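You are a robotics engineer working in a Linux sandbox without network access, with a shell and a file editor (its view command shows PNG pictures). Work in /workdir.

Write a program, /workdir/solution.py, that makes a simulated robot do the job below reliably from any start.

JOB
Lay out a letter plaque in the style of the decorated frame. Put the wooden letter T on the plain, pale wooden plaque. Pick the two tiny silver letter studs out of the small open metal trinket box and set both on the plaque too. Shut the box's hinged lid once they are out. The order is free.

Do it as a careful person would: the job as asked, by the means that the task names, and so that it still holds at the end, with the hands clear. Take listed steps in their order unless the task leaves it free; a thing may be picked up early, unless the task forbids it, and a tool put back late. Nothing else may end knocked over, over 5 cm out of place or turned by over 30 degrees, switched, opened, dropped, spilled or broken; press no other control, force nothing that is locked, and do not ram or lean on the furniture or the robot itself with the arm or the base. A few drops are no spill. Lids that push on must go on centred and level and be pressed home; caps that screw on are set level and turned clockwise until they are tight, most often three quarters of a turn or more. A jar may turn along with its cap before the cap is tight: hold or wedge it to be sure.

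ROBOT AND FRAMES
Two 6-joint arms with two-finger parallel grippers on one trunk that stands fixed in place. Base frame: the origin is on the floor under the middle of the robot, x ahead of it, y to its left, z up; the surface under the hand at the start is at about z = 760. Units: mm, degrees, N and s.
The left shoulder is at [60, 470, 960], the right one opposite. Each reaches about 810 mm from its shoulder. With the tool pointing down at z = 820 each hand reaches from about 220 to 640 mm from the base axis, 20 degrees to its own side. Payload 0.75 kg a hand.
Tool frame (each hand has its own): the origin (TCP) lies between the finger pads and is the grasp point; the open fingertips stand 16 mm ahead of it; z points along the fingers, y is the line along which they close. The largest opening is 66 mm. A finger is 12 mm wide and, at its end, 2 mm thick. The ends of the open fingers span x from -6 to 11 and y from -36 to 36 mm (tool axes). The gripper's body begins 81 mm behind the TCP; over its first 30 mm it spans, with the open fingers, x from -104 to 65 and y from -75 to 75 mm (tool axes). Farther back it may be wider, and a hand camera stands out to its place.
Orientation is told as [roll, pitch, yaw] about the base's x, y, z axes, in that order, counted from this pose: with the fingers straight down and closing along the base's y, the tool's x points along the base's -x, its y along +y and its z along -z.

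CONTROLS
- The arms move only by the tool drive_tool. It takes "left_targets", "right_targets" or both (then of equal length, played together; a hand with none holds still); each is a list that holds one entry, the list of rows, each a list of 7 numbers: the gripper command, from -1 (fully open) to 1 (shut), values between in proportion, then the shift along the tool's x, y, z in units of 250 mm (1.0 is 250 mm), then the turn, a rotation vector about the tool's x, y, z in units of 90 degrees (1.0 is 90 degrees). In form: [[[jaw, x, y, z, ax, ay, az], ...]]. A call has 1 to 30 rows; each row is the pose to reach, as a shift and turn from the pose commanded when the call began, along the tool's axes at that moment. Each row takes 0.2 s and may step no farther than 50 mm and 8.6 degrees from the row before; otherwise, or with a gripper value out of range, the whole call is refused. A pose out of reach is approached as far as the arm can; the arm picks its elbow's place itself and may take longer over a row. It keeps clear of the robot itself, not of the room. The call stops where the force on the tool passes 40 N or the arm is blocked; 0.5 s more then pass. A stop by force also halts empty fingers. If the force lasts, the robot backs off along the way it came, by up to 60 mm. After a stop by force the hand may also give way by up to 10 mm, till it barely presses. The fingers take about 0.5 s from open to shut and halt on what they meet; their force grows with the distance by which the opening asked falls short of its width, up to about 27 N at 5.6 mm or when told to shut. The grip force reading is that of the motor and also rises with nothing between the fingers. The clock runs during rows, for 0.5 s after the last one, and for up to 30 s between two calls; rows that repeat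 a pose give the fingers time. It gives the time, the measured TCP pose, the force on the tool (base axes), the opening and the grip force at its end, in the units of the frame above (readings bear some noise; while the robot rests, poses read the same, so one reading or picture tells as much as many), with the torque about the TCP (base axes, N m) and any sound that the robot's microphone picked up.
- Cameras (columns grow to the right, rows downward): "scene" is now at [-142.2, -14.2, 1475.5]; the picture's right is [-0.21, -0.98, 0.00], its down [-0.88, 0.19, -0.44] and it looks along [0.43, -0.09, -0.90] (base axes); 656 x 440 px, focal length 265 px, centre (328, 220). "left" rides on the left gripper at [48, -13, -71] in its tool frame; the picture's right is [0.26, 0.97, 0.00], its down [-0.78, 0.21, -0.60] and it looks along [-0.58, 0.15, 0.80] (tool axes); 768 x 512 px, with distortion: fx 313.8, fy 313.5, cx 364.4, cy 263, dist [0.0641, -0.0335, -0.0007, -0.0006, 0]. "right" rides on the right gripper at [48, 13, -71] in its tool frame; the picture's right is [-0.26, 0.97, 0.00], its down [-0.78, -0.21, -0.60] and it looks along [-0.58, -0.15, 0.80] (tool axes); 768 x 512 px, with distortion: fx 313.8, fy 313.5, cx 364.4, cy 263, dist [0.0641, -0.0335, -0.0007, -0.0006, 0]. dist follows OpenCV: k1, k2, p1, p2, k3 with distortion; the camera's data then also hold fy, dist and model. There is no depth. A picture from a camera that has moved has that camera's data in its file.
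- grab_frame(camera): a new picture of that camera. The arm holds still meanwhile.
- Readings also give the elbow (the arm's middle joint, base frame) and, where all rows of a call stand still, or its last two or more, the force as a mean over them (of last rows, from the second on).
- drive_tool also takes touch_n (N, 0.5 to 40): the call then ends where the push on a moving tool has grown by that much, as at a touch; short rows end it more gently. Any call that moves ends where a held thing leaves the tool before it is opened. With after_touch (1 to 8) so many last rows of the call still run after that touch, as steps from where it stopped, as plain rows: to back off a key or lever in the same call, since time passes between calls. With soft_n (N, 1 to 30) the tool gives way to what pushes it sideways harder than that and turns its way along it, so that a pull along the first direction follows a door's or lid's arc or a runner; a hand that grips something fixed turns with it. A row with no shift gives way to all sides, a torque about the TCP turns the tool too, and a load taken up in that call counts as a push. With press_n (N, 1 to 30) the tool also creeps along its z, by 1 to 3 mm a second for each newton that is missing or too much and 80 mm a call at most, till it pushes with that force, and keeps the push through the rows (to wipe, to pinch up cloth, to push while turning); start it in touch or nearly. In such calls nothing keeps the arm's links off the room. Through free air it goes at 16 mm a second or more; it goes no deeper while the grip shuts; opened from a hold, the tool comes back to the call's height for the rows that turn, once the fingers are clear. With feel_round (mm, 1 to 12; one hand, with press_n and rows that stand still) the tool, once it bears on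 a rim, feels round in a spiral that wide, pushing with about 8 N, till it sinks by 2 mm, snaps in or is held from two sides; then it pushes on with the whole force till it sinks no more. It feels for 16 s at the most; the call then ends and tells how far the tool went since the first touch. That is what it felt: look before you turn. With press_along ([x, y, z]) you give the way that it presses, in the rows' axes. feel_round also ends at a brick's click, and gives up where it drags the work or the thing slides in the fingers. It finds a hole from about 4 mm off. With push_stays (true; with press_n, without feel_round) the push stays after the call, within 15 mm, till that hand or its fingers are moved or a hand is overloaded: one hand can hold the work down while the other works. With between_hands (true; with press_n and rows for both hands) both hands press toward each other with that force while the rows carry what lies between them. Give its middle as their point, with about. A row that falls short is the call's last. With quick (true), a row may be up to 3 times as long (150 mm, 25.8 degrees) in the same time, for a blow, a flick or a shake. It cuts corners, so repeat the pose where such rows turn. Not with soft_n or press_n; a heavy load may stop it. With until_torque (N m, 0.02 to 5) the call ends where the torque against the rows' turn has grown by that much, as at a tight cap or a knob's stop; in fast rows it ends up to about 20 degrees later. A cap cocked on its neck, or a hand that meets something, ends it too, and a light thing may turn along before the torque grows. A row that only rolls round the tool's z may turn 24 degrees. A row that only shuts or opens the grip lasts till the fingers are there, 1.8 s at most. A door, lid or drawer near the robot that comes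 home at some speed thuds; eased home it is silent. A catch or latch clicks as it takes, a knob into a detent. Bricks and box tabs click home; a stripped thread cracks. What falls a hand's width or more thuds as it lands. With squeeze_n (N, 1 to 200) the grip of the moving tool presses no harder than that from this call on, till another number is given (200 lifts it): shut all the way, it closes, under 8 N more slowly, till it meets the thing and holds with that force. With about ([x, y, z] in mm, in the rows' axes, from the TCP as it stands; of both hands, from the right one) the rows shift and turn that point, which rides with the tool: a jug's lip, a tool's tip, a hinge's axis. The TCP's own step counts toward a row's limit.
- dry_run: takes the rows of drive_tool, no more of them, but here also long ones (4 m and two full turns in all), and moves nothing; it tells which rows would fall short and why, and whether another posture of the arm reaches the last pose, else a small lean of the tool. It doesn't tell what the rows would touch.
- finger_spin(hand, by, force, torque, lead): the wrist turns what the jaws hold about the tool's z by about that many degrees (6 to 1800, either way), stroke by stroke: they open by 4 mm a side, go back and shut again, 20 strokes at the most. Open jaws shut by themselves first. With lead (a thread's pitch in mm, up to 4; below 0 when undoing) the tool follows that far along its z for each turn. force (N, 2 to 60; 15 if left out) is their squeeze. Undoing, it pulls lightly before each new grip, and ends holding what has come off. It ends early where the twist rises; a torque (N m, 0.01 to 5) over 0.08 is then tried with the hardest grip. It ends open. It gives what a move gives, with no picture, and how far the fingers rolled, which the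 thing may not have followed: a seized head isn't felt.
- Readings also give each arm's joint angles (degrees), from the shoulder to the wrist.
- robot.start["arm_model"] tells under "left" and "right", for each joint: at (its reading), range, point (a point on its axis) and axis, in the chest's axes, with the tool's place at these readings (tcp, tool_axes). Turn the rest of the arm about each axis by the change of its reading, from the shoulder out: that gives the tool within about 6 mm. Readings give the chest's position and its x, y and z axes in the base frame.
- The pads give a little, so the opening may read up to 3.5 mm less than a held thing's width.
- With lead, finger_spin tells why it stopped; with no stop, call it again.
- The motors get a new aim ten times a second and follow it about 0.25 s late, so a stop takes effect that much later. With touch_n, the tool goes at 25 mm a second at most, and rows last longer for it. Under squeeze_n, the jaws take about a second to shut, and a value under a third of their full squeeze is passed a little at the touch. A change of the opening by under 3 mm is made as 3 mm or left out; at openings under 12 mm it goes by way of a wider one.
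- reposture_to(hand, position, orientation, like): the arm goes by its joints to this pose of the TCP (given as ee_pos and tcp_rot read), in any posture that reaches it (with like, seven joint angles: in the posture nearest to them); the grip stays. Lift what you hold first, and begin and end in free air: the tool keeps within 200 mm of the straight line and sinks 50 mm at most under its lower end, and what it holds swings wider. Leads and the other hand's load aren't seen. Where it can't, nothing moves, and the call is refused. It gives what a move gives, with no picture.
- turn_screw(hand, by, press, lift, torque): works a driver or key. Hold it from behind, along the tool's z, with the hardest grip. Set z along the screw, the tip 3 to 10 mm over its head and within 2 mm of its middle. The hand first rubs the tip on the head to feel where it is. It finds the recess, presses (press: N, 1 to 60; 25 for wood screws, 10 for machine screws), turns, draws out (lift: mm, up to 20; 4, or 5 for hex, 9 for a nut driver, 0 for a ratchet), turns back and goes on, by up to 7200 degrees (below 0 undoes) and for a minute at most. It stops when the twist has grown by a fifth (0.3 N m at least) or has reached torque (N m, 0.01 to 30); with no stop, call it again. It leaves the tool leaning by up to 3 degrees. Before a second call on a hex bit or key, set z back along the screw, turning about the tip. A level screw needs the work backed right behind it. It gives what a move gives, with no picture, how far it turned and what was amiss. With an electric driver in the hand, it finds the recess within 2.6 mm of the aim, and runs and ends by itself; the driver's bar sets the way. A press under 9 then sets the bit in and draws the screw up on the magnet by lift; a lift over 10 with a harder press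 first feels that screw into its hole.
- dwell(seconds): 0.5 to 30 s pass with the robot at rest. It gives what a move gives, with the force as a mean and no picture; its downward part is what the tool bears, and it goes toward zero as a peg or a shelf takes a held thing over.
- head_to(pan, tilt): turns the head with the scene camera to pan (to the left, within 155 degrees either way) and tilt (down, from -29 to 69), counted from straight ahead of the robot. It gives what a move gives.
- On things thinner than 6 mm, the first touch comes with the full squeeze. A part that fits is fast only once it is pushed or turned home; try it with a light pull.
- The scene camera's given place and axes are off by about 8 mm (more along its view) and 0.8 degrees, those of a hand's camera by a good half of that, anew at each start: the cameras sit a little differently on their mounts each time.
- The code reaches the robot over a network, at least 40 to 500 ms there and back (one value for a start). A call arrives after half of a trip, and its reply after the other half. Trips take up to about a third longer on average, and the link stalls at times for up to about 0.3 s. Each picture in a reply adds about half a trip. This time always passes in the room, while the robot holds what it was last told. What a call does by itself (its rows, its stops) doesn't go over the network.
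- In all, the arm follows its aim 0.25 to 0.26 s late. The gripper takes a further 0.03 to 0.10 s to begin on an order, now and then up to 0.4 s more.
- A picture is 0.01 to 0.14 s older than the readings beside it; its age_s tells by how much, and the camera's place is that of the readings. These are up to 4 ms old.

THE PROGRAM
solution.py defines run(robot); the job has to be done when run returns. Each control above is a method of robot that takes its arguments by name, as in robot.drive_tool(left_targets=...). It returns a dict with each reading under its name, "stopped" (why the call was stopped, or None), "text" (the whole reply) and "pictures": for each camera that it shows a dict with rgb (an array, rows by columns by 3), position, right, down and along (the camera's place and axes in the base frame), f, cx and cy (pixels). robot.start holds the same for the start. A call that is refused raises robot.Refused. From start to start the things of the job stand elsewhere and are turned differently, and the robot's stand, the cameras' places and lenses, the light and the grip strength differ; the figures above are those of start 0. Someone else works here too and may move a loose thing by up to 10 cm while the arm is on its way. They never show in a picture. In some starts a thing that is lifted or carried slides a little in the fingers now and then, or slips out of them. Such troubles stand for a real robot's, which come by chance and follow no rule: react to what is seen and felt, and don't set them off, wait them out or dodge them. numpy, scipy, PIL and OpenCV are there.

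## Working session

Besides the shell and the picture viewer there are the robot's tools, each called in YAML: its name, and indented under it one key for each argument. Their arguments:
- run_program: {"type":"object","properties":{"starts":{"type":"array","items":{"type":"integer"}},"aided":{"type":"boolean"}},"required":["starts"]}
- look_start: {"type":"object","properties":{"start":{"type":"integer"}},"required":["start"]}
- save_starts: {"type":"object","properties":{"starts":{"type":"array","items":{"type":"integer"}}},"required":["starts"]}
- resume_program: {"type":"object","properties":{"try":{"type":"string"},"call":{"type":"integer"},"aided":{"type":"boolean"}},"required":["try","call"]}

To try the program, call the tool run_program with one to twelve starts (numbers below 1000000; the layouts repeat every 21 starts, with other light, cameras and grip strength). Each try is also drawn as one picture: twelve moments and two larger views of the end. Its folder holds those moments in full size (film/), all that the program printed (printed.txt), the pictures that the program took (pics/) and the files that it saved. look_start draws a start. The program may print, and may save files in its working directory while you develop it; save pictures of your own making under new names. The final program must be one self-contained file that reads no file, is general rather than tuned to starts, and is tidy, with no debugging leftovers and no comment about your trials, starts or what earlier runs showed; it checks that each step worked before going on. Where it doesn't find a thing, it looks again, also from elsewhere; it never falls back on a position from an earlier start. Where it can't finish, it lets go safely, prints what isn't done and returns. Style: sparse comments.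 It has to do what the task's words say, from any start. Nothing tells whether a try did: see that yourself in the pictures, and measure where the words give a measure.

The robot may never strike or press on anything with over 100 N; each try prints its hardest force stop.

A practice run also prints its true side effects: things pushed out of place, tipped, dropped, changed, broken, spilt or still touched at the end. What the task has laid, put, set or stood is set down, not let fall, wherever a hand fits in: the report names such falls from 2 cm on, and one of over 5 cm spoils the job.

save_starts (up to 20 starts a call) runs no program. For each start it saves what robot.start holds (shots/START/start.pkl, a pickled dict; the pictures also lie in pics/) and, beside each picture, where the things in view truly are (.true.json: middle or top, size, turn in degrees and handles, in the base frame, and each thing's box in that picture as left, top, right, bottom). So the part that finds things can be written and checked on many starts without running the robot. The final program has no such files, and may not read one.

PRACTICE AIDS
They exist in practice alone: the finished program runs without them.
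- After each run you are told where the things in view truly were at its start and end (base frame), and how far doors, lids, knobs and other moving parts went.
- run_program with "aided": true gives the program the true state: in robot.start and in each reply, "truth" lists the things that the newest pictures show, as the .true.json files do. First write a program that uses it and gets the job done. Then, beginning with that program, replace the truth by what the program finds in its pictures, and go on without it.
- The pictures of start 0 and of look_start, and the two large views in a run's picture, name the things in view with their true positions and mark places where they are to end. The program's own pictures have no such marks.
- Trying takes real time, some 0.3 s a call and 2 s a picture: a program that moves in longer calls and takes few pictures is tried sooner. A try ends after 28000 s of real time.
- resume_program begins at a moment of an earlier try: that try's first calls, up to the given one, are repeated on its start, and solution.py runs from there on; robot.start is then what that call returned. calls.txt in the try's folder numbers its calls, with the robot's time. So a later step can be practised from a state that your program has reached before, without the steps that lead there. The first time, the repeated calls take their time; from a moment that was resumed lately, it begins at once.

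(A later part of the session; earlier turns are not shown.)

```bash
cd /workdir && cat mk.sh && cat dev/dbg.py && cat src/a_geom.py src/b_vision.py
```

```text
#!/bin/bash
# ./mk.sh [extra dev files]: builds solution.py
cd /workdir; python - "$@" <<'P'
import sys
parts=['src/a_geom.py','src/b_vision.py','src/c_arm.py','src/d_job.py']+sys.argv[1:]
open('solution.py','w').write('\n\n\n'.join(open(p).read().strip('\n') for p in parts)+'\n')
P
python -m py_compile solution.py
# ---- debug harness
import pickle, time as _time
np.set_printoptions(suppress=True, precision=1, linewidth=200)
LOG = []
VERB = True
def _wrap():
    f0, s0, l0, t0, g0 = Arm.follow, Arm.see, Arm.look, Arm.touch, Arm.set_grip
    def follow(self, path, **o):
        r = f0(self, path, **o); tip, yaw, lean = self.pose
        if VERB: print(' mv', self.side[0], path[-1][0], round(float(wrap(path[-1][1]))), 'ln', round(float(np.linalg.norm(path[-1][2]))), 'err', tip - path[-1][0], 'rot', round(float(np.linalg.norm(rotvec(attitude(yaw, lean) @ attitude(*path[-1][1:]).T))), 1), 'w', self.opening, (r or '')[:70], 't', round(self.reply['clock']))
        return r
    def look(self):
        v = l0(self)
        LOG.append(dict(side=self.side, pic=self._pic, truth=self._truth, pose=v.pose, tool=self.tool(), mount=self.mount, opening=self.opening, load=self.load, doubt=self.doubt, view=v))
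        return v
    def picture(self):
        r = self.robot.grab_frame(camera=self.side); self._pic = r['pictures'][self.side]; self._truth = r.get('truth')
        return View(self._pic)
    def see(self, shape, near, half, **k):
        rise, tilt = self.shift[2], self.tilt
        r = s0(self, shape, near, half, **k); name = [n for n in ('PLAQUE', 'LETTER', 'BOX') if globals()[n].name == shape.name][0]
        LOG[-1].update(shape=name, found=r, near=near)
        if VERB: print('#%d see' % (len(LOG) - 1), name, r, 'corr', rotvec(self.tilt @ tilt.T)[:2], round(self.shift[2] - rise, 1), 'now', rotvec(self.tilt), round(self.shift[2], 1), 'sd', np.sqrt(np.diag(self.doubt)))
        return r
    def touch(self, pose, *a, **k):
        r = t0(self, pose, *a, **k)
        if VERB: print(' touch', round(r, 1), 'xy', (self.tip - pose[0])[:2])
        return r
    def set_grip(self, o):
        g0(self, o)
        if VERB: print(' grip', o, '->', self.opening, self.reply[self.side + '_gripper_force'], self.tip)
    Arm.follow, Arm.see, Arm.look, Arm.touch, Arm.set_grip, Arm.picture = follow, see, look, touch, set_grip, picture
_wrap()
_fs = find_studs
def find_studs(view, centre, half, base, **k):
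    r = _fs(view, centre, half, base, **k); print(' studs', base, [(p[:2], round(float(c), 3)) for p, c in r[:4]]); return r
_fl = find_lid
def find_lid(*a):
    r = _fl(*a); print(' lid', r); return r
_run = run
import builtins, re, sys, traceback
_out = open('dbg.txt', 'w')
def print(*a, **k):
    t = re.sub(r'np.float(32|64)\((-?\d*\.?\d{0,3})[^)]*\)', r'\2', ' '.join(map(str, a))).replace('array', '')
    _out.write(t + '\n'); _out.flush()
    if not t.startswith((' ', '#', '[')): builtins.print(t[:150])
def run(robot):
    try:
        _run(robot)
    except Exception:
        print(traceback.format_exc()); raise
    finally:
        for e in LOG:
            v = e.pop('view'); e['cam'] = v.pose
        pickle.dump(dict(start=robot.start, log=LOG), open('log.pkl', 'wb'))
"""Lay out the letter plaque: the T and both studs onto the plaque, then shut the trinket box.

The arms' readings are off by several degrees, so every step is steered by the hand's own
camera, which is first located from the fingertips and levelled from the plaque's outline.
"""
import itertools

import cv2
import numpy as np
from scipy.ndimage import map_coordinates
from scipy.spatial.transform import Rotation

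UP = np.array([0., 0., 1.])
DOWN = np.diag([-1., 1., -1.])
TABLE = 760.
PLAQUE_TOP = TABLE + 12
BOX_FLOOR = TABLE + 9
HINGE_OUT, HINGE_Z, LID_OPEN = 36.8, TABLE + 21, 105.
STUD_RADIUS, STUD_HEIGHT = 6.5, 3.
PINCH = np.array([2.5, 0., 16.2])  # middle of the fingertips, tool frame
FULL_OPENING = 66.
STEADY = np.diag([.01, .01, .1]) ** 2  # the doubt about a camera that a fit is not to move
CARRY, ABOVE_ALL = TABLE + 37, TABLE + 125


class Failed(Exception):
    pass


def turn(vector):
    return Rotation.from_rotvec(vector, degrees=True).as_matrix()


def rotvec(R):
    return Rotation.from_matrix(R).as_rotvec(degrees=True)


def unit(v):
    return v / (np.linalg.norm(v, axis=-1, keepdims=True) + 1e-12)


def wrap(angle, period=360):
    return (angle + period / 2) % period - period / 2


def heading(yaw):
    return np.array([np.cos(np.radians(yaw)), np.sin(np.radians(yaw)), 0.])


def bearing(v):
    return np.degrees(np.arctan2(v[1], v[0]))


def at_height(p, z):
    return np.array([p[0], p[1], z], float)


def gap(a, b):
    return np.hypot(a[0] - b[0], a[1] - b[1])


def attitude(yaw, lean=(0., 0., 0.)):
    """Fingers down and the camera looking towards yaw, then leant by a level rotation vector."""
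    return turn(lean) @ turn(UP * yaw) @ DOWN


def yaw_and_lean(R):
    axis = np.cross(-UP, R[:, 2])
    lean = unit(axis) * np.degrees(np.arctan2(np.linalg.norm(axis), -R[2, 2]))
    return bearing(-turn(-lean) @ R[:, 0]), lean


def solve(misfit, x, mean, prior, scale, rounds=4):
    """Gauss-Newton with Cauchy weights on the misfits; prior is an information matrix."""
    for _ in range(rounds):
        r = misfit(x)
        J = np.stack([(misfit(x + d) - r) / .01 for d in .01 * np.eye(len(x))], 1)
        w = 1 / (1 + (r / scale) ** 2)
        info = J.T @ (J * w[:, None]) + prior
        x = x - np.linalg.solve(info, J.T @ (w * r) + prior @ (x - mean))
    return x, misfit(x), info


# ---------------------------------------------------------------- seeing

class Shape:
    """A flat outline, counter-clockwise. A pose is (x, y, yaw, height of what it lies on)."""

    def __init__(self, name, corners, height, period, channel, step):
        self.name, self.corners = name, np.array(corners, float)
        self.height, self.period, self.channel = height, period, channel
        self.radius = np.linalg.norm(self.corners, axis=1).max()
        points, along = [], []
        for a, b in zip(self.corners, np.roll(self.corners, -1, 0)):
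            length = np.linalg.norm(b - a)
            for t in np.linspace(1.8, length - 1.8, round(length / step)):
                points.append([*(a + unit(b - a) * t), 0.])
                along.append([*unit(b - a), 0.])
        self.points, self.along = np.array(points), np.array(along)
        self.out = np.cross(self.along, UP)

    def image(self, view, base):
        """Colour sets a thing off from the desk; on the plaque only its shading does."""
        return getattr(view, self.channel) if base == TABLE else view.light

    def outline(self, pose):
        R = turn(UP * pose[2]).T
        return self.points @ R + at_height(pose, pose[3] + self.height), self.along @ R, self.out @ R

    def inside(self, pose, point):
        """How far a point lies inside the outline; negative outside."""
        local = turn(UP * -pose[2]) @ at_height(np.subtract(point[:2], pose[:2]), 0)
        return cv2.pointPolygonTest(self.corners.astype(np.float32), (float(local[0]), float(local[1])), True)


PLAQUE = Shape('the plaque', [(60, 42.5), (-60, 42.5), (-60, -42.5), (60, -42.5)], 12., 180, 'pale', 4.)
LETTER = Shape('the letter T', [(35, -25), (35, 25), (20, 25), (20, 8), (-35, 8), (-35, -8), (20, -8), (20, -25)],
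               8., 360, 'pale', 2.5)
BOX = Shape('the box', [38 * heading(a)[:2] for a in np.arange(22.5, 360, 45)], 20., 45, 'drab', 2.5)


def lid_outline(box, angle):
    """The lid's edge; the box's yaw points to its hinge."""
    n = heading(box[2])
    a = np.radians(angle)
    R = np.stack([n * np.cos(a) - UP * np.sin(a), np.cross(UP, n), n * np.sin(a) + UP * np.cos(a)])
    hinge = at_height(box, HINGE_Z) + HINGE_OUT * n
    return hinge + (BOX.points + [-HINGE_OUT, 0, 0]) @ R, BOX.along @ R, BOX.out @ R


class View:
    def __init__(self, picture):
        self.rgb = np.asarray(picture['rgb'], np.float32)
        axes = np.stack([picture['right'], picture['down'], picture['along']], 1)
        self.pose = np.array(picture['position'], float), Rotation.from_matrix(axes).as_matrix()
        self.focal = np.array([picture['f'], picture.get('fy', picture['f'])])
        self.centre = np.array([picture['cx'], picture['cy']])
        self.dist = np.zeros(5) if picture.get('dist') is None else picture['dist']
        r, g, b = cv2.split(cv2.GaussianBlur(self.rgb, (0, 0), .7) + 4)
        # Colour ratios hardly change in shadow; the desk is a strong orange.
        self.pale = (g + .7 * b) / r
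        self.drab = ((g + b) / 2 - r) / (r + 60) * 1.5
        self.dark = -r / 255
        self.light = 1.5 * np.log(r + g + b + 20)
        self.free = np.zeros(r.shape, np.float32)
        self.free[4:-4, 4:-4] = 1

    def project(self, X, pose=None):
        p, R = pose or self.pose
        q = (X - p) @ R
        z = np.maximum(q[..., 2], 1.)
        x, y = q[..., 0] / z, q[..., 1] / z
        r2 = np.minimum(x * x + y * y, 2.6)
        k1, k2, p1, p2, k3 = self.dist
        k = 1 + r2 * (k1 + r2 * (k2 + r2 * k3))
        bent = [x * k + 2 * p1 * x * y + p2 * (r2 + 2 * x * x), y * k + p1 * (r2 + 2 * y * y) + 2 * p2 * x * y]
        return np.stack(bent, -1) * self.focal + self.centre

    @staticmethod
    def sample(image, uv):
        return map_coordinates(image, [uv[..., 1], uv[..., 0]], order=1)

    def hide(self, X, pose=None):
        hull = cv2.convexHull(np.clip(self.project(X, pose), -9999, 9999).astype(np.int32))
        cv2.fillConvexPoly(self.free, hull, 0)
        cv2.polylines(self.free, [hull], True, 0, 7)

    def from_above(self, image, centre, z, half, res):
        """The level plane z as seen from above: columns run along x, rows along y."""
        g = np.arange(-round(half / res), round(half / res) + 1) * res
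        X = np.stack(np.broadcast_arrays(centre[0] + g[None, :], centre[1] + g[:, None], z), -1)
        u, v = cv2.split(self.project(X).astype(np.float32))
        return cv2.remap(image, u, v, cv2.INTER_LINEAR), cv2.remap(self.free, u, v, cv2.INTER_LINEAR) > .99, g

    def edges(self, image, outline, reach, pose=None, least=.05):
        """For each outline point, the nearby place where the image drops outwards."""
        X, along, out = outline
        u = self.project(X, pose)
        t = unit(self.project(X + .5 * along, pose) - u)
        n = t[:, ::-1] * [1, -1]
        n *= np.sign(((self.project(X + .5 * out, pose) - u) * n).sum(1))[:, None]
        s = np.arange(-reach - 1, reach + 1.01, .5)
        uv = u[:, None] + n[:, None] * s[None, :, None]
        value = sum(self.sample(image, uv + k * t[:, None]) for k in (-1.5, 0, 1.5)) / 3
        free = self.sample(self.free, uv) > .99
        drop = (value[:, :-4] - value[:, 4:]) * (free[:, :-4] & free[:, 4:])
        k = (drop * (1 - .3 * (s[2:-2] / reach) ** 2)).argmax(1)
        i, j = np.arange(len(u)), np.clip(k, 1, drop.shape[1] - 2)
        a, b, c = drop[i, j - 1], drop[i, j], drop[i, j + 1]
        offset = s[2:-2][j] + .5 * np.clip(.5 * (a - c) / np.minimum(a - 2 * b + c, -1e-9), -1, 1)
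        seen = free[:, len(s) // 2 - 3] & free[:, len(s) // 2 + 3]
        return u + n * offset[:, None], n, seen & (b > least) & (j == k), seen


def finger_outline():
    """The silhouette of the open fingertips, tool frame."""
    X, along, out = [], [], []
    for s in (-1, 1):
        front, back = (np.array([x, s * (FULL_OPENING / 2 + .3), PINCH[2]]) for x in (7.5, -2.4))
        for origin, step, span, outward in (
                (back, front - back, (.15, .85), (0, 0, 1)),
                (front + [0, 2 * s, 0], np.array([.24, .335 * s, -1]), (2, 24), (1, s, 0)),
                (back, np.array([-.33, .09 * s, -1]), (2, 34), (-1, 0, 0))):
            for t in np.linspace(*span, 13):
                X.append(origin + t * step)
                along.append(unit(step))
                out.append(outward)
    return np.array(X), np.array(along), np.array(out, float)


def fit_mount(view, mount):
    """The camera's true place on the hand, and the share of the fingers' outline that agrees."""
    outline = finger_outline()
    prior = np.diag(np.array([6, 6, 6, .3, .3, .3]) ** -2.)

    def pose(x):
        return mount[0] + x[:3], turn(x[3:]) @ mount[1]

    fits = []
    for slide in (0, -7, 7, -14, 14):
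        x = np.r_[slide * mount[1][:, 2], 0, 0, 0]
        for reach in (24, 16, 10, 6, 3, 3):
            e, n, ok, _ = view.edges(view.dark, outline, reach, pose(x))
            x, r, _ = solve(lambda x: ((view.project(outline[0][ok], pose(x)) - e[ok]) * n[ok]).sum(1),
                            x, 0, prior, max(.5, reach / 5))
        fits.append((pose(x), (abs(r) < 1).sum() / len(ok)))
        if fits[-1][1] > .92:
            break
    return max(fits, key=lambda fit: fit[1])


def hide_fingers(view, mount, opening):
    for s in (-1, 1):
        def cut(z, xs, ys):
            return [(x, s * (opening / 2 + y), z) for x in xs for y in ys]

        tip, middle = cut(PINCH[2], (-2.4, 7.5), (0, 2.3)), cut(-18, (-14, 15.8), (3, 14))
        root = cut(-45, (-23, 23), (5, 26))
        for part in (tip + middle, middle + root, cut(-28, (-17, 18), (4, 24)) + root + cut(-45, (-20, 20), (50,))):
            view.hide(np.array(part, float), mount)


def candidates(view, shape, centre, half, base, count, res=2.):
    """The poses within half of centre at which the picture's gradients best follow the outline."""
    image, free, g = view.from_above(shape.image(view, base), centre, base + shape.height, half + shape.radius, res)
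    free = cv2.erode(free.astype(np.uint8), np.ones((3, 3)))
    slopes = [cv2.Sobel(image, cv2.CV_32F, i, 1 - i, scale=.125) * free for i in (1, 0)]
    slopes = [cv2.GaussianBlur(s / (np.hypot(*slopes) + .03), (0, 0), 1.2) for s in slopes]
    r = int(shape.radius / res) + 2
    yaws = np.arange(0, shape.period, 7.5)
    scores = np.zeros((len(yaws), *image.shape), np.float32)
    for score, yaw in zip(scores, yaws):
        X, _, out = shape.outline((0, 0, yaw, 0))
        for k, slope in enumerate(slopes):
            kernel = np.zeros((2 * r + 1, 2 * r + 1), np.float32)
            np.add.at(kernel, tuple(np.round(X[:, 1::-1] / res).astype(int).T + r), -out[:, k] / len(X))
            score += cv2.filter2D(slope, -1, kernel, borderType=cv2.BORDER_CONSTANT)
    scores *= np.hypot(g[:, None], g[None, :]) < half
    found = []
    for _ in range(count):
        k, i, j = np.unravel_index(scores.argmax(), scores.shape)
        found.append(np.array([centre[0] + g[j], centre[1] + g[i], yaws[k], base]))
        scores[abs(wrap(yaws - yaws[k], shape.period)) < 25, max(i - 5, 0):i + 6, max(j - 5, 0):j + 6] = 0
    return found


class Fit:
    """An outline fitted to a picture, together with the camera's tilt about pivot and its height."""

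    def __init__(self, view, shape, guess, pivot, doubt, reaches=(16, 10, 6, 4, 3), spread=50.):
        def camera(x):
            R = turn([x[3], x[4], 0.])
            return pivot + UP * x[5] + R @ (view.pose[0] - pivot), R @ view.pose[1]

        def outline(x):
            return shape.outline((*x[:3], guess[3]))

        blur = 1.8 ** 2  # px^2 a point; the errors along one side are not independent
        prior = np.eye(6) / spread ** 2 * blur
        prior[3:, 3:] = np.linalg.inv(doubt) * blur
        x = mean = np.r_[guess[:3], 0, 0, 0]
        for reach in reaches:
            e, n, ok, seen = view.edges(shape.image(view, guess[3]), outline(x), reach, camera(x))
            x, r, info = solve(lambda x: ((view.project(outline(x)[0][ok], camera(x)) - e[ok]) * n[ok]).sum(1),
                               x, mean, prior, max(.7, reach / 4))
        cov = np.linalg.inv(info) * blur
        self.pose, self.camera = np.r_[x[:3], guess[3]], camera(x)
        self.correction, self.doubt = x[3:], cov[3:, 3:]
        self.seen = seen.mean()
        self.match = (abs(r) < 1.2).sum() / max(seen.sum(), 1)
        self.score = self.match * self.seen ** .5
        self.plausible = x[3:] @ np.linalg.solve(doubt, x[3:]) < 30
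        self.firm = self.plausible and self.seen > .3 and np.diag(np.linalg.inv(info[:3, :3])).max() * blur < 2


def locate(view, shape, near, half, pivot, doubt):
    """The fit of a shape that still lies at the pose near, else the best within half of it, or None."""
    fit = Fit(view, shape, near, pivot, doubt, spread=4.)
    if fit.plausible and fit.match > .8 and fit.seen > .2 and gap(fit.pose, near) < 12:
        return fit
    fits = [fit] + [Fit(view, shape, guess, pivot, doubt) for guess in candidates(view, shape, near, half, near[3], 4)]
    return max((f for f in fits if f.firm and f.match > .65), key=lambda f: f.score, default=None)


def find_lid(view, box):
    """The box's pose with its yaw towards the hinge, the open lid's angle and how well it fits."""
    def agreement(pose, angle):
        outline = lid_outline(pose, angle)
        e, n, ok, seen = view.edges(view.dark, outline, 4, least=.08)
        return (ok * (1 - (np.linalg.norm(e - view.project(outline[0]), axis=1) / 6) ** 2)).sum() / len(ok)

    options = [(box + [0, 0, k, 0], angle) for k in range(0, 360, 45) for angle in np.arange(75, 112, 1.5)]
    scores = [agreement(*option) for option in options]
    return (*options[int(np.argmax(scores))], max(scores))


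def find_studs(view, centre, half, base, res=.5):
    """Discs that stand out from all that lies round them, as (place, contrast), the clearest first."""
    rgb, free, g = view.from_above(view.rgb, centre, base + STUD_HEIGHT - .5, half + 12, res)
    free = free.astype(np.float32)
    k = np.arange(-round(11 / res), round(11 / res) + 1) * res
    radius, angle = np.hypot(k[:, None], k[None, :]), np.degrees(np.arctan2(k[:, None], k[None, :]))

    def cue(region):
        kernel = (region / region.sum()).astype(np.float32)
        share = cv2.filter2D(free, -1, kernel)
        red, green, blue = cv2.split(abs(cv2.filter2D(rgb * free[..., None], -1, kernel)) / (share[..., None] + 1e-3) + 2)
        # The studs mirror the room: pinker than the box, darker than wood.
        return (red + blue) / (2 * green) if base == BOX_FLOOR else -.2 * np.log(red + green + blue), share

    disc, round_it = radius < STUD_RADIUS - .3, (radius > STUD_RADIUS + .8) & (radius < 10.5)
    whole, share = cue(disc)
    whole_step, steps = whole - cue(round_it)[0], []
    for a in range(0, 360, 60):
        sector = abs(wrap(angle - a)) <= 45
        inner, outer = cue(disc & sector & (radius > 3)), cue(round_it & sector)
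        steps.append(np.where((inner[1] > .3) & (outer[1] > .3), inner[0] - outer[0], whole_step))
    score = (np.mean(steps, 0) + np.sort(steps, 0)[1]) / 2 * (share > .6) * (np.hypot(g[:, None], g[None, :]) < half)
    score = cv2.GaussianBlur(score, (0, 0), .5 / res)
    found = []
    while score.max() > .03 and len(found) < 12:
        i, j = np.unravel_index(score.argmax(), score.shape)
        found.append((np.array([centre[0] + g[j], centre[1] + g[i], base]), score[i, j]))
        score[np.hypot(g[:, None] - g[i], g[None, :] - g[j]) < 11] = 0
    return found
```

```bash
cd /workdir && cat src/c_arm.py
```

```text
# ---------------------------------------------------------------- moving

class Chain:
    """An arm's kinematics in the frame of its readings."""
    JOINTS = [0, 1, 3, 4, 5, 6]

    def __init__(self, start, side):
        model = start['arm_model'][side]
        chest, origin = np.array(start['chest axes']), np.array(start['chest position'])
        self.rest = np.array(model['at'])[self.JOINTS]
        self.points = np.array(model['point'])[self.JOINTS] @ chest + origin
        self.axes = unit(np.array(model['axis'])[self.JOINTS] @ chest)
        self.tcp = model['tcp'] @ chest + origin
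        self.tool = Rotation.from_matrix((model['tool_axes'] @ chest).T).as_matrix()

    def forward(self, q):
        R, t, axes, points = np.eye(3), np.zeros(3), [], []
        for axis, point, D in zip(self.axes, self.points, turn(self.axes * (q - self.rest)[:, None])):
            axes.append(R @ axis)
            points.append(R @ point + t)
            R, t = R @ D, t + R @ (point - D @ point)
        p = R @ self.tcp + t
        return p, R @ self.tool, np.c_[np.radians(np.cross(axes, p - points)), axes].T

    def inverse(self, p, R, q):
        for _ in range(40):
            at, axes, J = self.forward(q)
            error = np.r_[p - at, rotvec(R @ axes.T)]
            if abs(error).max() < .01:
                return q
            step = np.linalg.solve(J.T @ J + 1e-3 * np.eye(6), J.T @ error)
            q = q + step * min(1, 10 / abs(step).max())
        raise Failed('a pose is out of reach')


def clearance(pose, opening, points, load=0.):
    """The least distance from the points to the fingers, a held thing of that radius, the camera and the body."""
    x, y, z = ((points - pose[0]) @ attitude(*pose[1:])).T
    up, y = -z, abs(y)
    parts = ((abs(x + .045 * up) - 5 - .285 * up, y - opening / 2 - 2.3 - .36 * up, -up),
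             (np.hypot(x, y) - load, abs(up - 4) - 4),
             (abs(x - 50) - 28, y - 42, 68 - up),
             (abs(x + 22) - 85, y - 75, 97 - up))
    return min((np.linalg.norm(np.maximum(d, 0), axis=0) + np.minimum(np.max(d, 0), 0)).min() for d in parts)


def raised(pose, height):
    return pose[0] + UP * height, *pose[1:]


class Arm:
    """Poses are those of the fingertips, as (tip, yaw, lean), corrected by what the camera saw."""
    TRAIL = np.array([.15, 1.2, .35, .1, .15, .15])  # degrees by which friction holds each joint back
    AT_REST = np.array([0, .6, 0, 0, 0, 0])
    REACH, WRIST = 588., 216.

    def __init__(self, robot, side):
        self.robot, self.side, self.reply = robot, side, robot.start
        self.chain = Chain(robot.start, side)
        self.shoulder = self.chain.points[1]
        self.trail = self.AT_REST
        self.grip = FULL_OPENING
        self.load = None  # the hull of what is held, tool frame
        self.tilt, self.shift = np.eye(3), np.zeros(3)
        self.doubt = np.diag([5., 5., 6.]) ** 2
        self.calibrated = self.parked = False
        (p, R), (eye, axes) = self.reading(), View(robot.start['pictures'][side]).pose
        self.mount = R.T @ (eye - p), R.T @ axes
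        self.view = None

    def reading(self):
        R = Rotation.from_euler('xyz', self.reply[self.side + '_tcp_rot'], degrees=True).as_matrix()
        return np.array(self.reply[self.side + '_ee_pos']), R @ DOWN

    def joints(self):
        return self.chain.inverse(*self.reading(), np.array(self.reply[self.side + '_joint angles'])[Chain.JOINTS])

    def tool(self):
        p, R = self.reading()
        return p + self.shift, self.tilt @ R

    @property
    def pose(self):
        p, R = self.tool()
        return p + R @ PINCH, *yaw_and_lean(R)

    @property
    def tip(self):
        return self.pose[0]

    @property
    def opening(self):
        return self.reply[self.side + '_grip_width']

    def outward(self, point):
        return bearing(point[:2] - self.shoulder[:2])

    def twist(self, tip, yaw):
        """The last joint's share of a yaw."""
        return wrap(yaw - self.outward(tip))

    def reaches(self, pose):
        wrist = pose[0] - self.shift - self.WRIST * self.tilt.T @ attitude(*pose[1:])[:, 2]
        return np.linalg.norm(wrist - self.shoulder) < self.REACH

    def first_in_reach(self, point, pose_for):
        axis = np.cross(heading(self.outward(point)), UP)
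        for angle in range(0, 50, 2):
            if self.reaches(pose_for(axis * angle)):
                return pose_for(axis * angle)
        raise Failed('a place is out of reach')

    def stance(self, tip, yaw, lean=0.):
        """That pose, leant outwards no more than reaching it takes."""
        return self.first_in_reach(tip, lambda more: (tip, yaw, lean + more))

    def vantage(self, point, z, yaw):
        """A pose at height z from which the point shows above the fingertips."""
        def pose_for(lean):
            R = attitude(yaw, lean)
            eye, ray = R @ (self.mount[0] - PINCH), R @ self.mount[1] @ [0, -.3, 1]
            return point - eye - ray * (point[2] - z - eye[2]) / ray[2], yaw, lean

        return self.first_in_reach(point, pose_for)

    def between(self, a, b, t):
        tip = a[0] + t * (b[0] - a[0])
        twist = (1 - t) * self.twist(*a[:2]) + t * self.twist(*b[:2])
        return tip, self.outward(tip) + twist, (1 - t) * a[2] + t * b[2]

    def drive(self, rows, **options):
        rows = [[1 - 2 * self.grip / FULL_OPENING, *map(float, row)] for row in rows]
        self.reply = self.robot.drive_tool(**{self.side + '_targets': [rows]}, **options)
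        return self.reply['stopped']

        if opening != self.grip:
            self.grip, self.load = opening, None
            self.drive(np.zeros((4, 6)))

    def follow(self, path, **options):
        """Runs through the poses, one a row, leading each joint by its friction. Tells of a stop."""
        start, q, trail = self.pose, self.joints(), self.trail
        aims = [q + self.TRAIL * trail]
        for tip, yaw, lean in path:
            R = attitude(yaw, lean)
            q, before = self.chain.inverse(tip - R @ PINCH - self.shift, self.tilt.T @ R, q), q
            trail = np.clip(trail + (q - before) / .1, -1, 1)
            aims.append(q + self.TRAIL * trail)
        poses = [self.chain.forward(aim)[:2] for aim in aims + aims[-1:]]
        self.parked = False
        for i in range(0, len(poses) - 1, 30):
            p0, R0 = poses[i]
            rows = [np.r_[(p - p0) @ R0 / 250, rotvec(R0.T @ R) / 90] for p, R in poses[i + 1:i + 31]]
            stop = self.drive(rows, **options)
            if stop:
                break
        self.trail = self.AT_REST if stop else trail
        travel = np.linalg.norm(self.tip - start[0]) + abs(wrap(self.pose[1] - start[1]))
        self.doubt = self.doubt + np.diag([1., 1., 3.]) * travel / 200
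        if self.load is not None and (self.opening < 7 or 'left the' in (stop or '')):
            self.load = None
            raise Failed('it slipped out of the fingers')
        return stop

    def line(self, pose, pace):
        here = self.pose
        swing = abs(self.twist(*pose[:2]) - self.twist(*here[:2])) + abs(self.outward(pose[0]) - self.outward(here[0]))
        rows = max(np.linalg.norm(pose[0] - here[0]) / pace, (swing + np.linalg.norm(pose[2] - here[2])) / 3.5)
        t = np.linspace(0, 1, int(rows) + 3)[1:]
        return [self.between(here, pose, s) for s in t * t * (3 - 2 * t)]

    def go(self, pose, pace=12., within=9.):
        for _ in range(3):
            stop = self.follow(self.line(pose, pace))
            if stop:
                raise Failed(stop)
            if np.linalg.norm(self.tip - pose[0]) < within:
                return

    def lift(self, z):
        tip, yaw, lean = self.pose
        if tip[2] < z - 6:
            self.go(self.stance(at_height(tip, z), yaw, lean))

    def hop(self, pose):
        """Goes there over the top of the open lid."""
        self.lift(ABOVE_ALL)
        if pose[0][2] < ABOVE_ALL - 1:
            self.go(self.stance(at_height(pose[0], ABOVE_ALL), *pose[1:]), 20.)
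        self.go(pose, 20.)

    def touch(self, pose):
        """Lowers the tip to the pose in short steps until it stalls; tells how far above the pose."""
        owed = 0.
        while True:
            tip = self.tip
            above = tip[2] - pose[0][2]
            step = np.clip(.4 * above, 2.5, 9)
            there = at_height(pose[0] if above > 3 and not owed else tip, tip[2] - step), *pose[1:]
            if self.follow(self.line(there, 5.)):
                raise Failed('the hand was blocked')
            sunk = tip[2] - self.tip[2]
            owed = owed + step - sunk if sunk < .5 * step else 0.
            if above < -16 or sunk < .8 and owed > (3.5 if above < 3 else 8):
                return above - sunk

    def park(self):
        if not self.parked:
            self.lift(ABOVE_ALL)
            tip, yaw, _ = self.pose
            self.go(self.stance(at_height(tip, max(tip[2], 990)), yaw), 20., 20.)
            self.go((np.array([300., np.sign(self.shoulder[1]) * 420, 1005.]), 0., np.zeros(3)), 20., 20.)
            self.parked = True

    def picture(self):
        return View(self.robot.grab_frame(camera=self.side)['pictures'][self.side])

    def look(self):
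        self.view = view = self.picture()
        hide_fingers(view, self.mount, self.opening)
        if self.load is not None:
            view.hide(self.load, self.mount)
        p, R = self.tool()
        view.pose = p + R @ self.mount[0], R @ self.mount[1]
        return view

    def see(self, shape, near, half):
        """Where the shape lies, or None. Its outline also corrects the hand's tilt and height."""
        fit = locate(self.look(), shape, near, half, self.tool()[0], self.doubt)
        if fit:
            self.view.pose = fit.camera
            self.tilt = turn([*fit.correction[:2], 0.]) @ self.tilt
            self.shift[2] += fit.correction[2]
            self.doubt = fit.doubt
            return fit.pose
```

```bash
cd /workdir && cat src/d_job.py
```

```text
# ---------------------------------------------------------------- the job

def ring(centre, radius, count=12):
    return np.array([centre + radius * heading(a) for a in np.arange(0, 360, 360 / count)])


class Job:
    def __init__(self, robot):
        self.robot = robot
        self.left, self.right = Arm(robot, 'left'), Arm(robot, 'right')
        self.where = {}
        self.studs = []
        self.last_held = None

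    def survey(self, shape):
        """Poses at which the head camera may see the shape, the likeliest first."""
        self.left.park()
        self.right.park()
        self.robot.head_to(pan=0, tilt=52)
        view = View(self.robot.grab_frame(camera='scene')['pictures']['scene'])
        return [Fit(view, shape, guess, view.pose[0], STEADY, (3, 2, 2)).pose
                for guess in candidates(view, shape, (400, 0), 400, TABLE, 3, 2.5)]

    def bring(self, arm, shape, near, z, swing=0.):
        (self.right if arm is self.left else self.left).park()
        point = at_height(near, near[3] + shape.height)
        arm.hop(arm.vantage(point, z, arm.outward(point) + swing))

    def calibrate(self, arm):
        """Locates the hand's camera, then ties the arm's readings to the plaque as the head camera sees it."""
        arm.set_grip(FULL_OPENING)
        for attempt, swing in enumerate((0, 40, -40, 0, 40, -40)):
            plaque = self.survey(PLAQUE)[attempt // 3]
            self.bring(arm, PLAQUE, plaque, ABOVE_ALL + 20, swing)
            mount, share = fit_mount(arm.picture(), arm.mount)
            if share < .9 - .05 * attempt:
                continue
            arm.mount = mount
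            seen = arm.see(PLAQUE, plaque, 60)
            if seen is None or abs(wrap(plaque[2] - seen[2], 180)) > 15:
                continue
            arm.tilt = turn(UP * wrap(plaque[2] - seen[2], 180)) @ arm.tilt
            self.bring(arm, PLAQUE, seen, ABOVE_ALL, swing)
            seen = arm.see(PLAQUE, np.r_[seen[:2], plaque[2:]], 60)
            if seen is not None and gap(seen, plaque) < 35:
                arm.shift[:2] += (plaque - seen)[:2]
                arm.calibrated, self.where[PLAQUE] = True, np.r_[plaque[:2], seen[2:]]
                return
        raise Failed('the plaque was not found')

    def find(self, arm, shape):
        """Looks where the shape was last seen, from elsewhere, and then wherever the head camera suggests."""
        def leads():
            if shape in self.where:
                yield self.where[shape]
            yield from self.survey(shape)

        if not arm.calibrated:
            self.calibrate(arm)
        for near in leads():
            for z, swing in ((ABOVE_ALL, 0), (ABOVE_ALL + 70, 35)):
                self.bring(arm, shape, near, z, swing)
                pose = arm.see(shape, near, 130)
                if pose is not None and (gap(pose, near) > 25 or z > ABOVE_ALL):
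                    self.bring(arm, shape, pose, ABOVE_ALL, swing)
                    pose = arm.see(shape, pose, 40)
                if pose is not None:
                    self.where[shape] = pose
                    return pose
        raise Failed(shape.name + ' was not found')

    def track(self, arm, shape):
        """A new look at close range, at something that should not have moved."""
        was = self.where[shape]
        pose = arm.see(shape, was, 15)
        if pose is None or gap(pose, was) > 15 or abs(wrap(pose[2] - was[2], shape.period)) > 12:
            raise Failed(shape.name + ' is not where it was')
        pose[2] = was[2] + wrap(pose[2] - was[2], shape.period)
        self.where[shape] = pose
        return pose

    def find_box(self):
        box = self.find(self.right, BOX)
        self.where[BOX], angle, score = find_lid(self.right.view, box)
        return self.where[BOX]

    def box_points(self):
        box = self.where[BOX]
        rim, lid = BOX.outline(box)[0], lid_outline(box, LID_OPEN)[0]
        middle = lid.mean(0)
        inner = rim + 3 * unit(at_height(box, rim[0, 2]) - rim)
        return np.vstack([rim, inner, lid, (lid + middle) / 2, middle + 14 * heading(box[2])])

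    def carry(self, arm, goal, radius):
        """Takes the load to above the goal, low and round the lid, so that a slip is only a short fall."""
        arm.lift(CARRY)
        points, start, box = self.box_points(), arm.pose, self.where[BOX]
        end = arm.stance(at_height(goal[0], CARRY), *goal[1:])
        needed = min(10, *(clearance(p, 16, points, radius) - 1 for p in (start, end)))
        corners = ring(at_height(box, CARRY) + 50 * heading(box[2]), 90 + radius)

        def length(way):
            return np.linalg.norm(np.diff([start[0], *way, end[0]], axis=0), axis=1).sum()

        for way in sorted((w for n in range(3) for w in itertools.permutations(corners, n)), key=length):
            try:
                poses = [arm.stance(corner, goal[1]) for corner in way] + [end]
            except Failed:
                continue
            if all(clearance(arm.between(a, b, t), 16, points, radius) > needed
                   for a, b in zip([start] + poses, poses) for t in np.linspace(0, 1, 13)):
                for pose in poses:
                    arm.go(pose)
                return
        arm.hop(end)

    def set_down(self, arm, goal, radius, opening):
        """Carries the load to a pose on the plaque, which may be moved meanwhile, and lets go there."""
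        was = self.where[PLAQUE]

        def moved():
            now = self.where[PLAQUE]
            angle = wrap(now[2] - was[2], 180)
            R = turn(UP * angle)
            return arm.stance(at_height(now, 0) + R @ (goal[0] - at_height(was, 0)), goal[1] + angle, R @ goal[2])

        try:
            self.carry(arm, goal, radius)
            try:
                self.track(arm, PLAQUE)
            except Failed:
                self.find(arm, PLAQUE)
                arm.hop(raised(moved(), 30))
            arm.touch(moved())
        finally:
            self.last_held = arm.tip
        arm.set_grip(opening)
        arm.lift(CARRY + 10)
        arm.set_grip(FULL_OPENING)

    def inspect(self, arm):
        """The plaque's pose, and the T's if it lies on it."""
        plaque = self.find(arm, PLAQUE)
        fits = [Fit(arm.view, LETTER, guess, arm.view.pose[0], STEADY, (5, 3, 3))
                for guess in candidates(arm.view, LETTER, plaque, 85, PLAQUE_TOP, 4, 1.5)]
        best = max(fits, key=lambda fit: fit.score)
        if best.score > .62 and PLAQUE.inside(plaque, best.pose) > -20:
            self.where[LETTER] = best.pose
            return plaque, best.pose
        return plaque, None

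    def plan_letter(self, letter, plaque):
        """Grasp and release poses that keep the T level and lay it square to the plaque, leaning least."""
        arm, points, options = self.left, self.box_points(), []
        for flip, quarter, slide, angle in itertools.product((0, 180), range(4), (0, -15, 15), range(-36, 37, 3)):
            ends = ((at_height(letter, letter[3]), letter[2] + flip),
                    (at_height(plaque, PLAQUE_TOP) + slide * heading(plaque[2]), plaque[2] + 90 * quarter + flip))
            grasp, release = ((tip, yaw, angle * np.cross(heading(yaw), UP)) for tip, yaw in ends)
            twists = [arm.twist(*end) for end in ends]
            if max(map(abs, twists)) < 150 and arm.reaches(grasp) and arm.reaches(release):
                room = min(clearance(grasp, 36, points), clearance(release, 30, points, LETTER.radius), 12)
                cost = (abs(angle) + .2 * max(-angle, 0) + .3 * abs(slide) + 8 * (quarter % 2 == 0) - 4 * room
                        + .02 * abs(twists[0] - twists[1]) + .02 * max(map(abs, twists)))
                options.append((cost, grasp, release))
        if not options:
            raise Failed('the letter T is out of reach')
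        return min(options, key=lambda option: option[0])[1:]

    def lay_letter(self):
        arm = self.left
        plaque, letter = self.inspect(arm)
        if letter is None:
            self.where[LETTER][3] = TABLE
            letter = self.find(arm, LETTER)
        elif min(PLAQUE.inside(plaque, point) for point in LETTER.outline(letter)[0]) > 0:
            return True
        grasp, release = self.plan_letter(letter, plaque)
        arm.set_grip(36)
        arm.hop(raised(grasp, 55))
        for height in (28, 18):
            now = self.track(arm, LETTER)
            pose = at_height(now, now[3]), grasp[1] + now[2] - letter[2], grasp[2]
            arm.go(raised(pose, height))
        if arm.touch(pose) > 5:
            raise Failed('a finger landed on the letter T')
        arm.set_grip(0)
        if not 12 < arm.opening < 19:
            raise Failed('the letter T was missed')
        arm.load = PINCH + list(itertools.product((-42, 42), (-28, 28), (0, -8)))
        try:
            self.set_down(arm, release, LETTER.radius, 30)
        finally:
            self.where[LETTER] = np.r_[self.last_held[:2], letter[2:]]

    def obstacles(self, studs):
        return np.vstack([self.box_points(), LETTER.outline(self.where[LETTER])[0],
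                          *(ring(stud + UP * STUD_HEIGHT, STUD_RADIUS) for stud in studs)])

    def plan_stud(self, plaque):
        """The release pose on the plaque with the most room about it, leaning least."""
        arm, points, options = self.right, self.obstacles(self.studs), []
        for u, v in itertools.product(range(-44, 45, 4), range(-24, 25, 4)):
            spot = at_height(plaque, PLAQUE_TOP) + turn(UP * plaque[2]) @ [u, v, 0]
            free = min([-LETTER.inside(self.where[LETTER], spot)] + [gap(spot, s) - STUD_RADIUS for s in self.studs])
            if free < 14:
                continue
            for swing in (0, -30, 30, -60, 60):
                pose = arm.stance(spot, arm.outward(spot) + swing)
                lean = np.linalg.norm(pose[2])
                room = min(clearance(pose, 21, points), clearance(raised(pose, 30), 21, points), 10)
                merit = (3 * room + min(PLAQUE.inside(plaque, spot), 26) + .5 * min(free, 22)
                         - lean * (.5 + abs(swing) / 120) - abs(swing) / 20)
                options.append((merit, pose))
        if not options:
            raise Failed('no room on the plaque')
        return max(options, key=lambda option: option[0])[1]

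    def studs_in_box(self):
        box = self.find_box()
        return [place for place, contrast in find_studs(self.right.view, box, 27, BOX_FLOOR)[:2] if contrast > .075]

    def pick_stud(self, stud, others):
        arm, points = self.right, self.obstacles(others)
        poses = [arm.stance(stud, yaw) for yaw in arm.outward(stud) + np.arange(-140, 141, 5)]
        pose = max(poses, key=lambda p: min(clearance(p, 21, points), 7) - abs(wrap(p[1] - self.where[BOX][2])) / 50)
        arm.set_grip(21)
        arm.hop(raised(pose, 48))
        for height in (26, 16):
            if stud[2] == BOX_FLOOR:
                self.track(arm, BOX)
            else:
                arm.look()
            seen = find_studs(arm.view, pose[0], 9, stud[2])
            if not seen or seen[0][1] < .05:
                raise Failed('the stud is not where it was')
            pose = seen[0][0], *pose[1:]
            arm.go(raised(pose, height))
        if arm.touch(pose) > 5:
            raise Failed('a finger landed beside the stud')
        arm.look()
        arm.set_grip(0)
        if not 8 < arm.opening < 15:
            raise Failed('the stud was missed')
        arm.load = ring(PINCH - [0, 0, 2], 8)

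    def lay_stud(self):
        arm = self.right
        plaque, letter = self.inspect(arm)
        seen = [place for place, contrast in find_studs(arm.view, plaque, 75, PLAQUE_TOP)
                if contrast > .1 and PLAQUE.inside(plaque, place) > 0]
        self.studs = [s for s in seen if PLAQUE.inside(plaque, s) > 7 and LETTER.inside(self.where[LETTER], s) < -6]
        if len(self.studs) >= 2:
            return True
        release = self.plan_stud(plaque)
        studs = self.studs_in_box()
        if not studs:
            raise Failed('a stud was not found')
        self.pick_stud(studs[0], studs[1:])
        self.set_down(arm, release, STUD_RADIUS, 21)

    def shut_lid(self):
        arm, box = self.right, self.find_box()
        back = heading(box[2])

        def behind(angle, off):
            """The pose that far off the lid's outside, near its free edge."""
            cos, sin = heading(angle)[:2]
            return arm.stance(at_height(box, HINGE_Z) + back * (HINGE_OUT - 58 * cos + off * sin)
                              + UP * (58 * sin + off * cos), box[2])

        arm.set_grip(0)
        arm.hop(behind(LID_OPEN, 24))
        arm.go(behind(LID_OPEN, 12), 4.)
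        arm.follow([behind(angle, 8) for angle in np.arange(LID_OPEN, 12, -3.5)])
        arm.touch(behind(0, 4))
        arm.lift(ABOVE_ALL)
        arm.set_grip(FULL_OPENING)
        self.bring(arm, BOX, box, ABOVE_ALL)
        arm.look()
        return True

    def let_go(self):
        """Sets down what is still held and raises the hands."""
        for arm in (self.left, self.right):
            if arm.load is not None:
                tip, yaw, lean = arm.pose
                arm.touch(arm.stance(at_height(tip, PLAQUE_TOP), yaw, lean))
            if arm.grip == 0:
                arm.set_grip(24)
            arm.lift(ABOVE_ALL)
            arm.set_grip(FULL_OPENING)

    def achieve(self, step, tries):
        """A step looks first and tells whether its goal holds; if not, it works towards it once."""
        for _ in range(tries):
            try:
                if step():
                    return True
            except (Failed, self.robot.Refused) as why:
                print('Trying again:', why)
                self.let_go()
        return False


def run(robot):
    job = Job(robot)
    for shape in (LETTER, BOX):
        job.where[shape] = job.survey(shape)[0]
    job.find_box()
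    print(job.achieve(job.lay_letter, 6), job.achieve(job.lay_stud, 9), job.achieve(job.shut_lid, 4))
    job.right.park()
```

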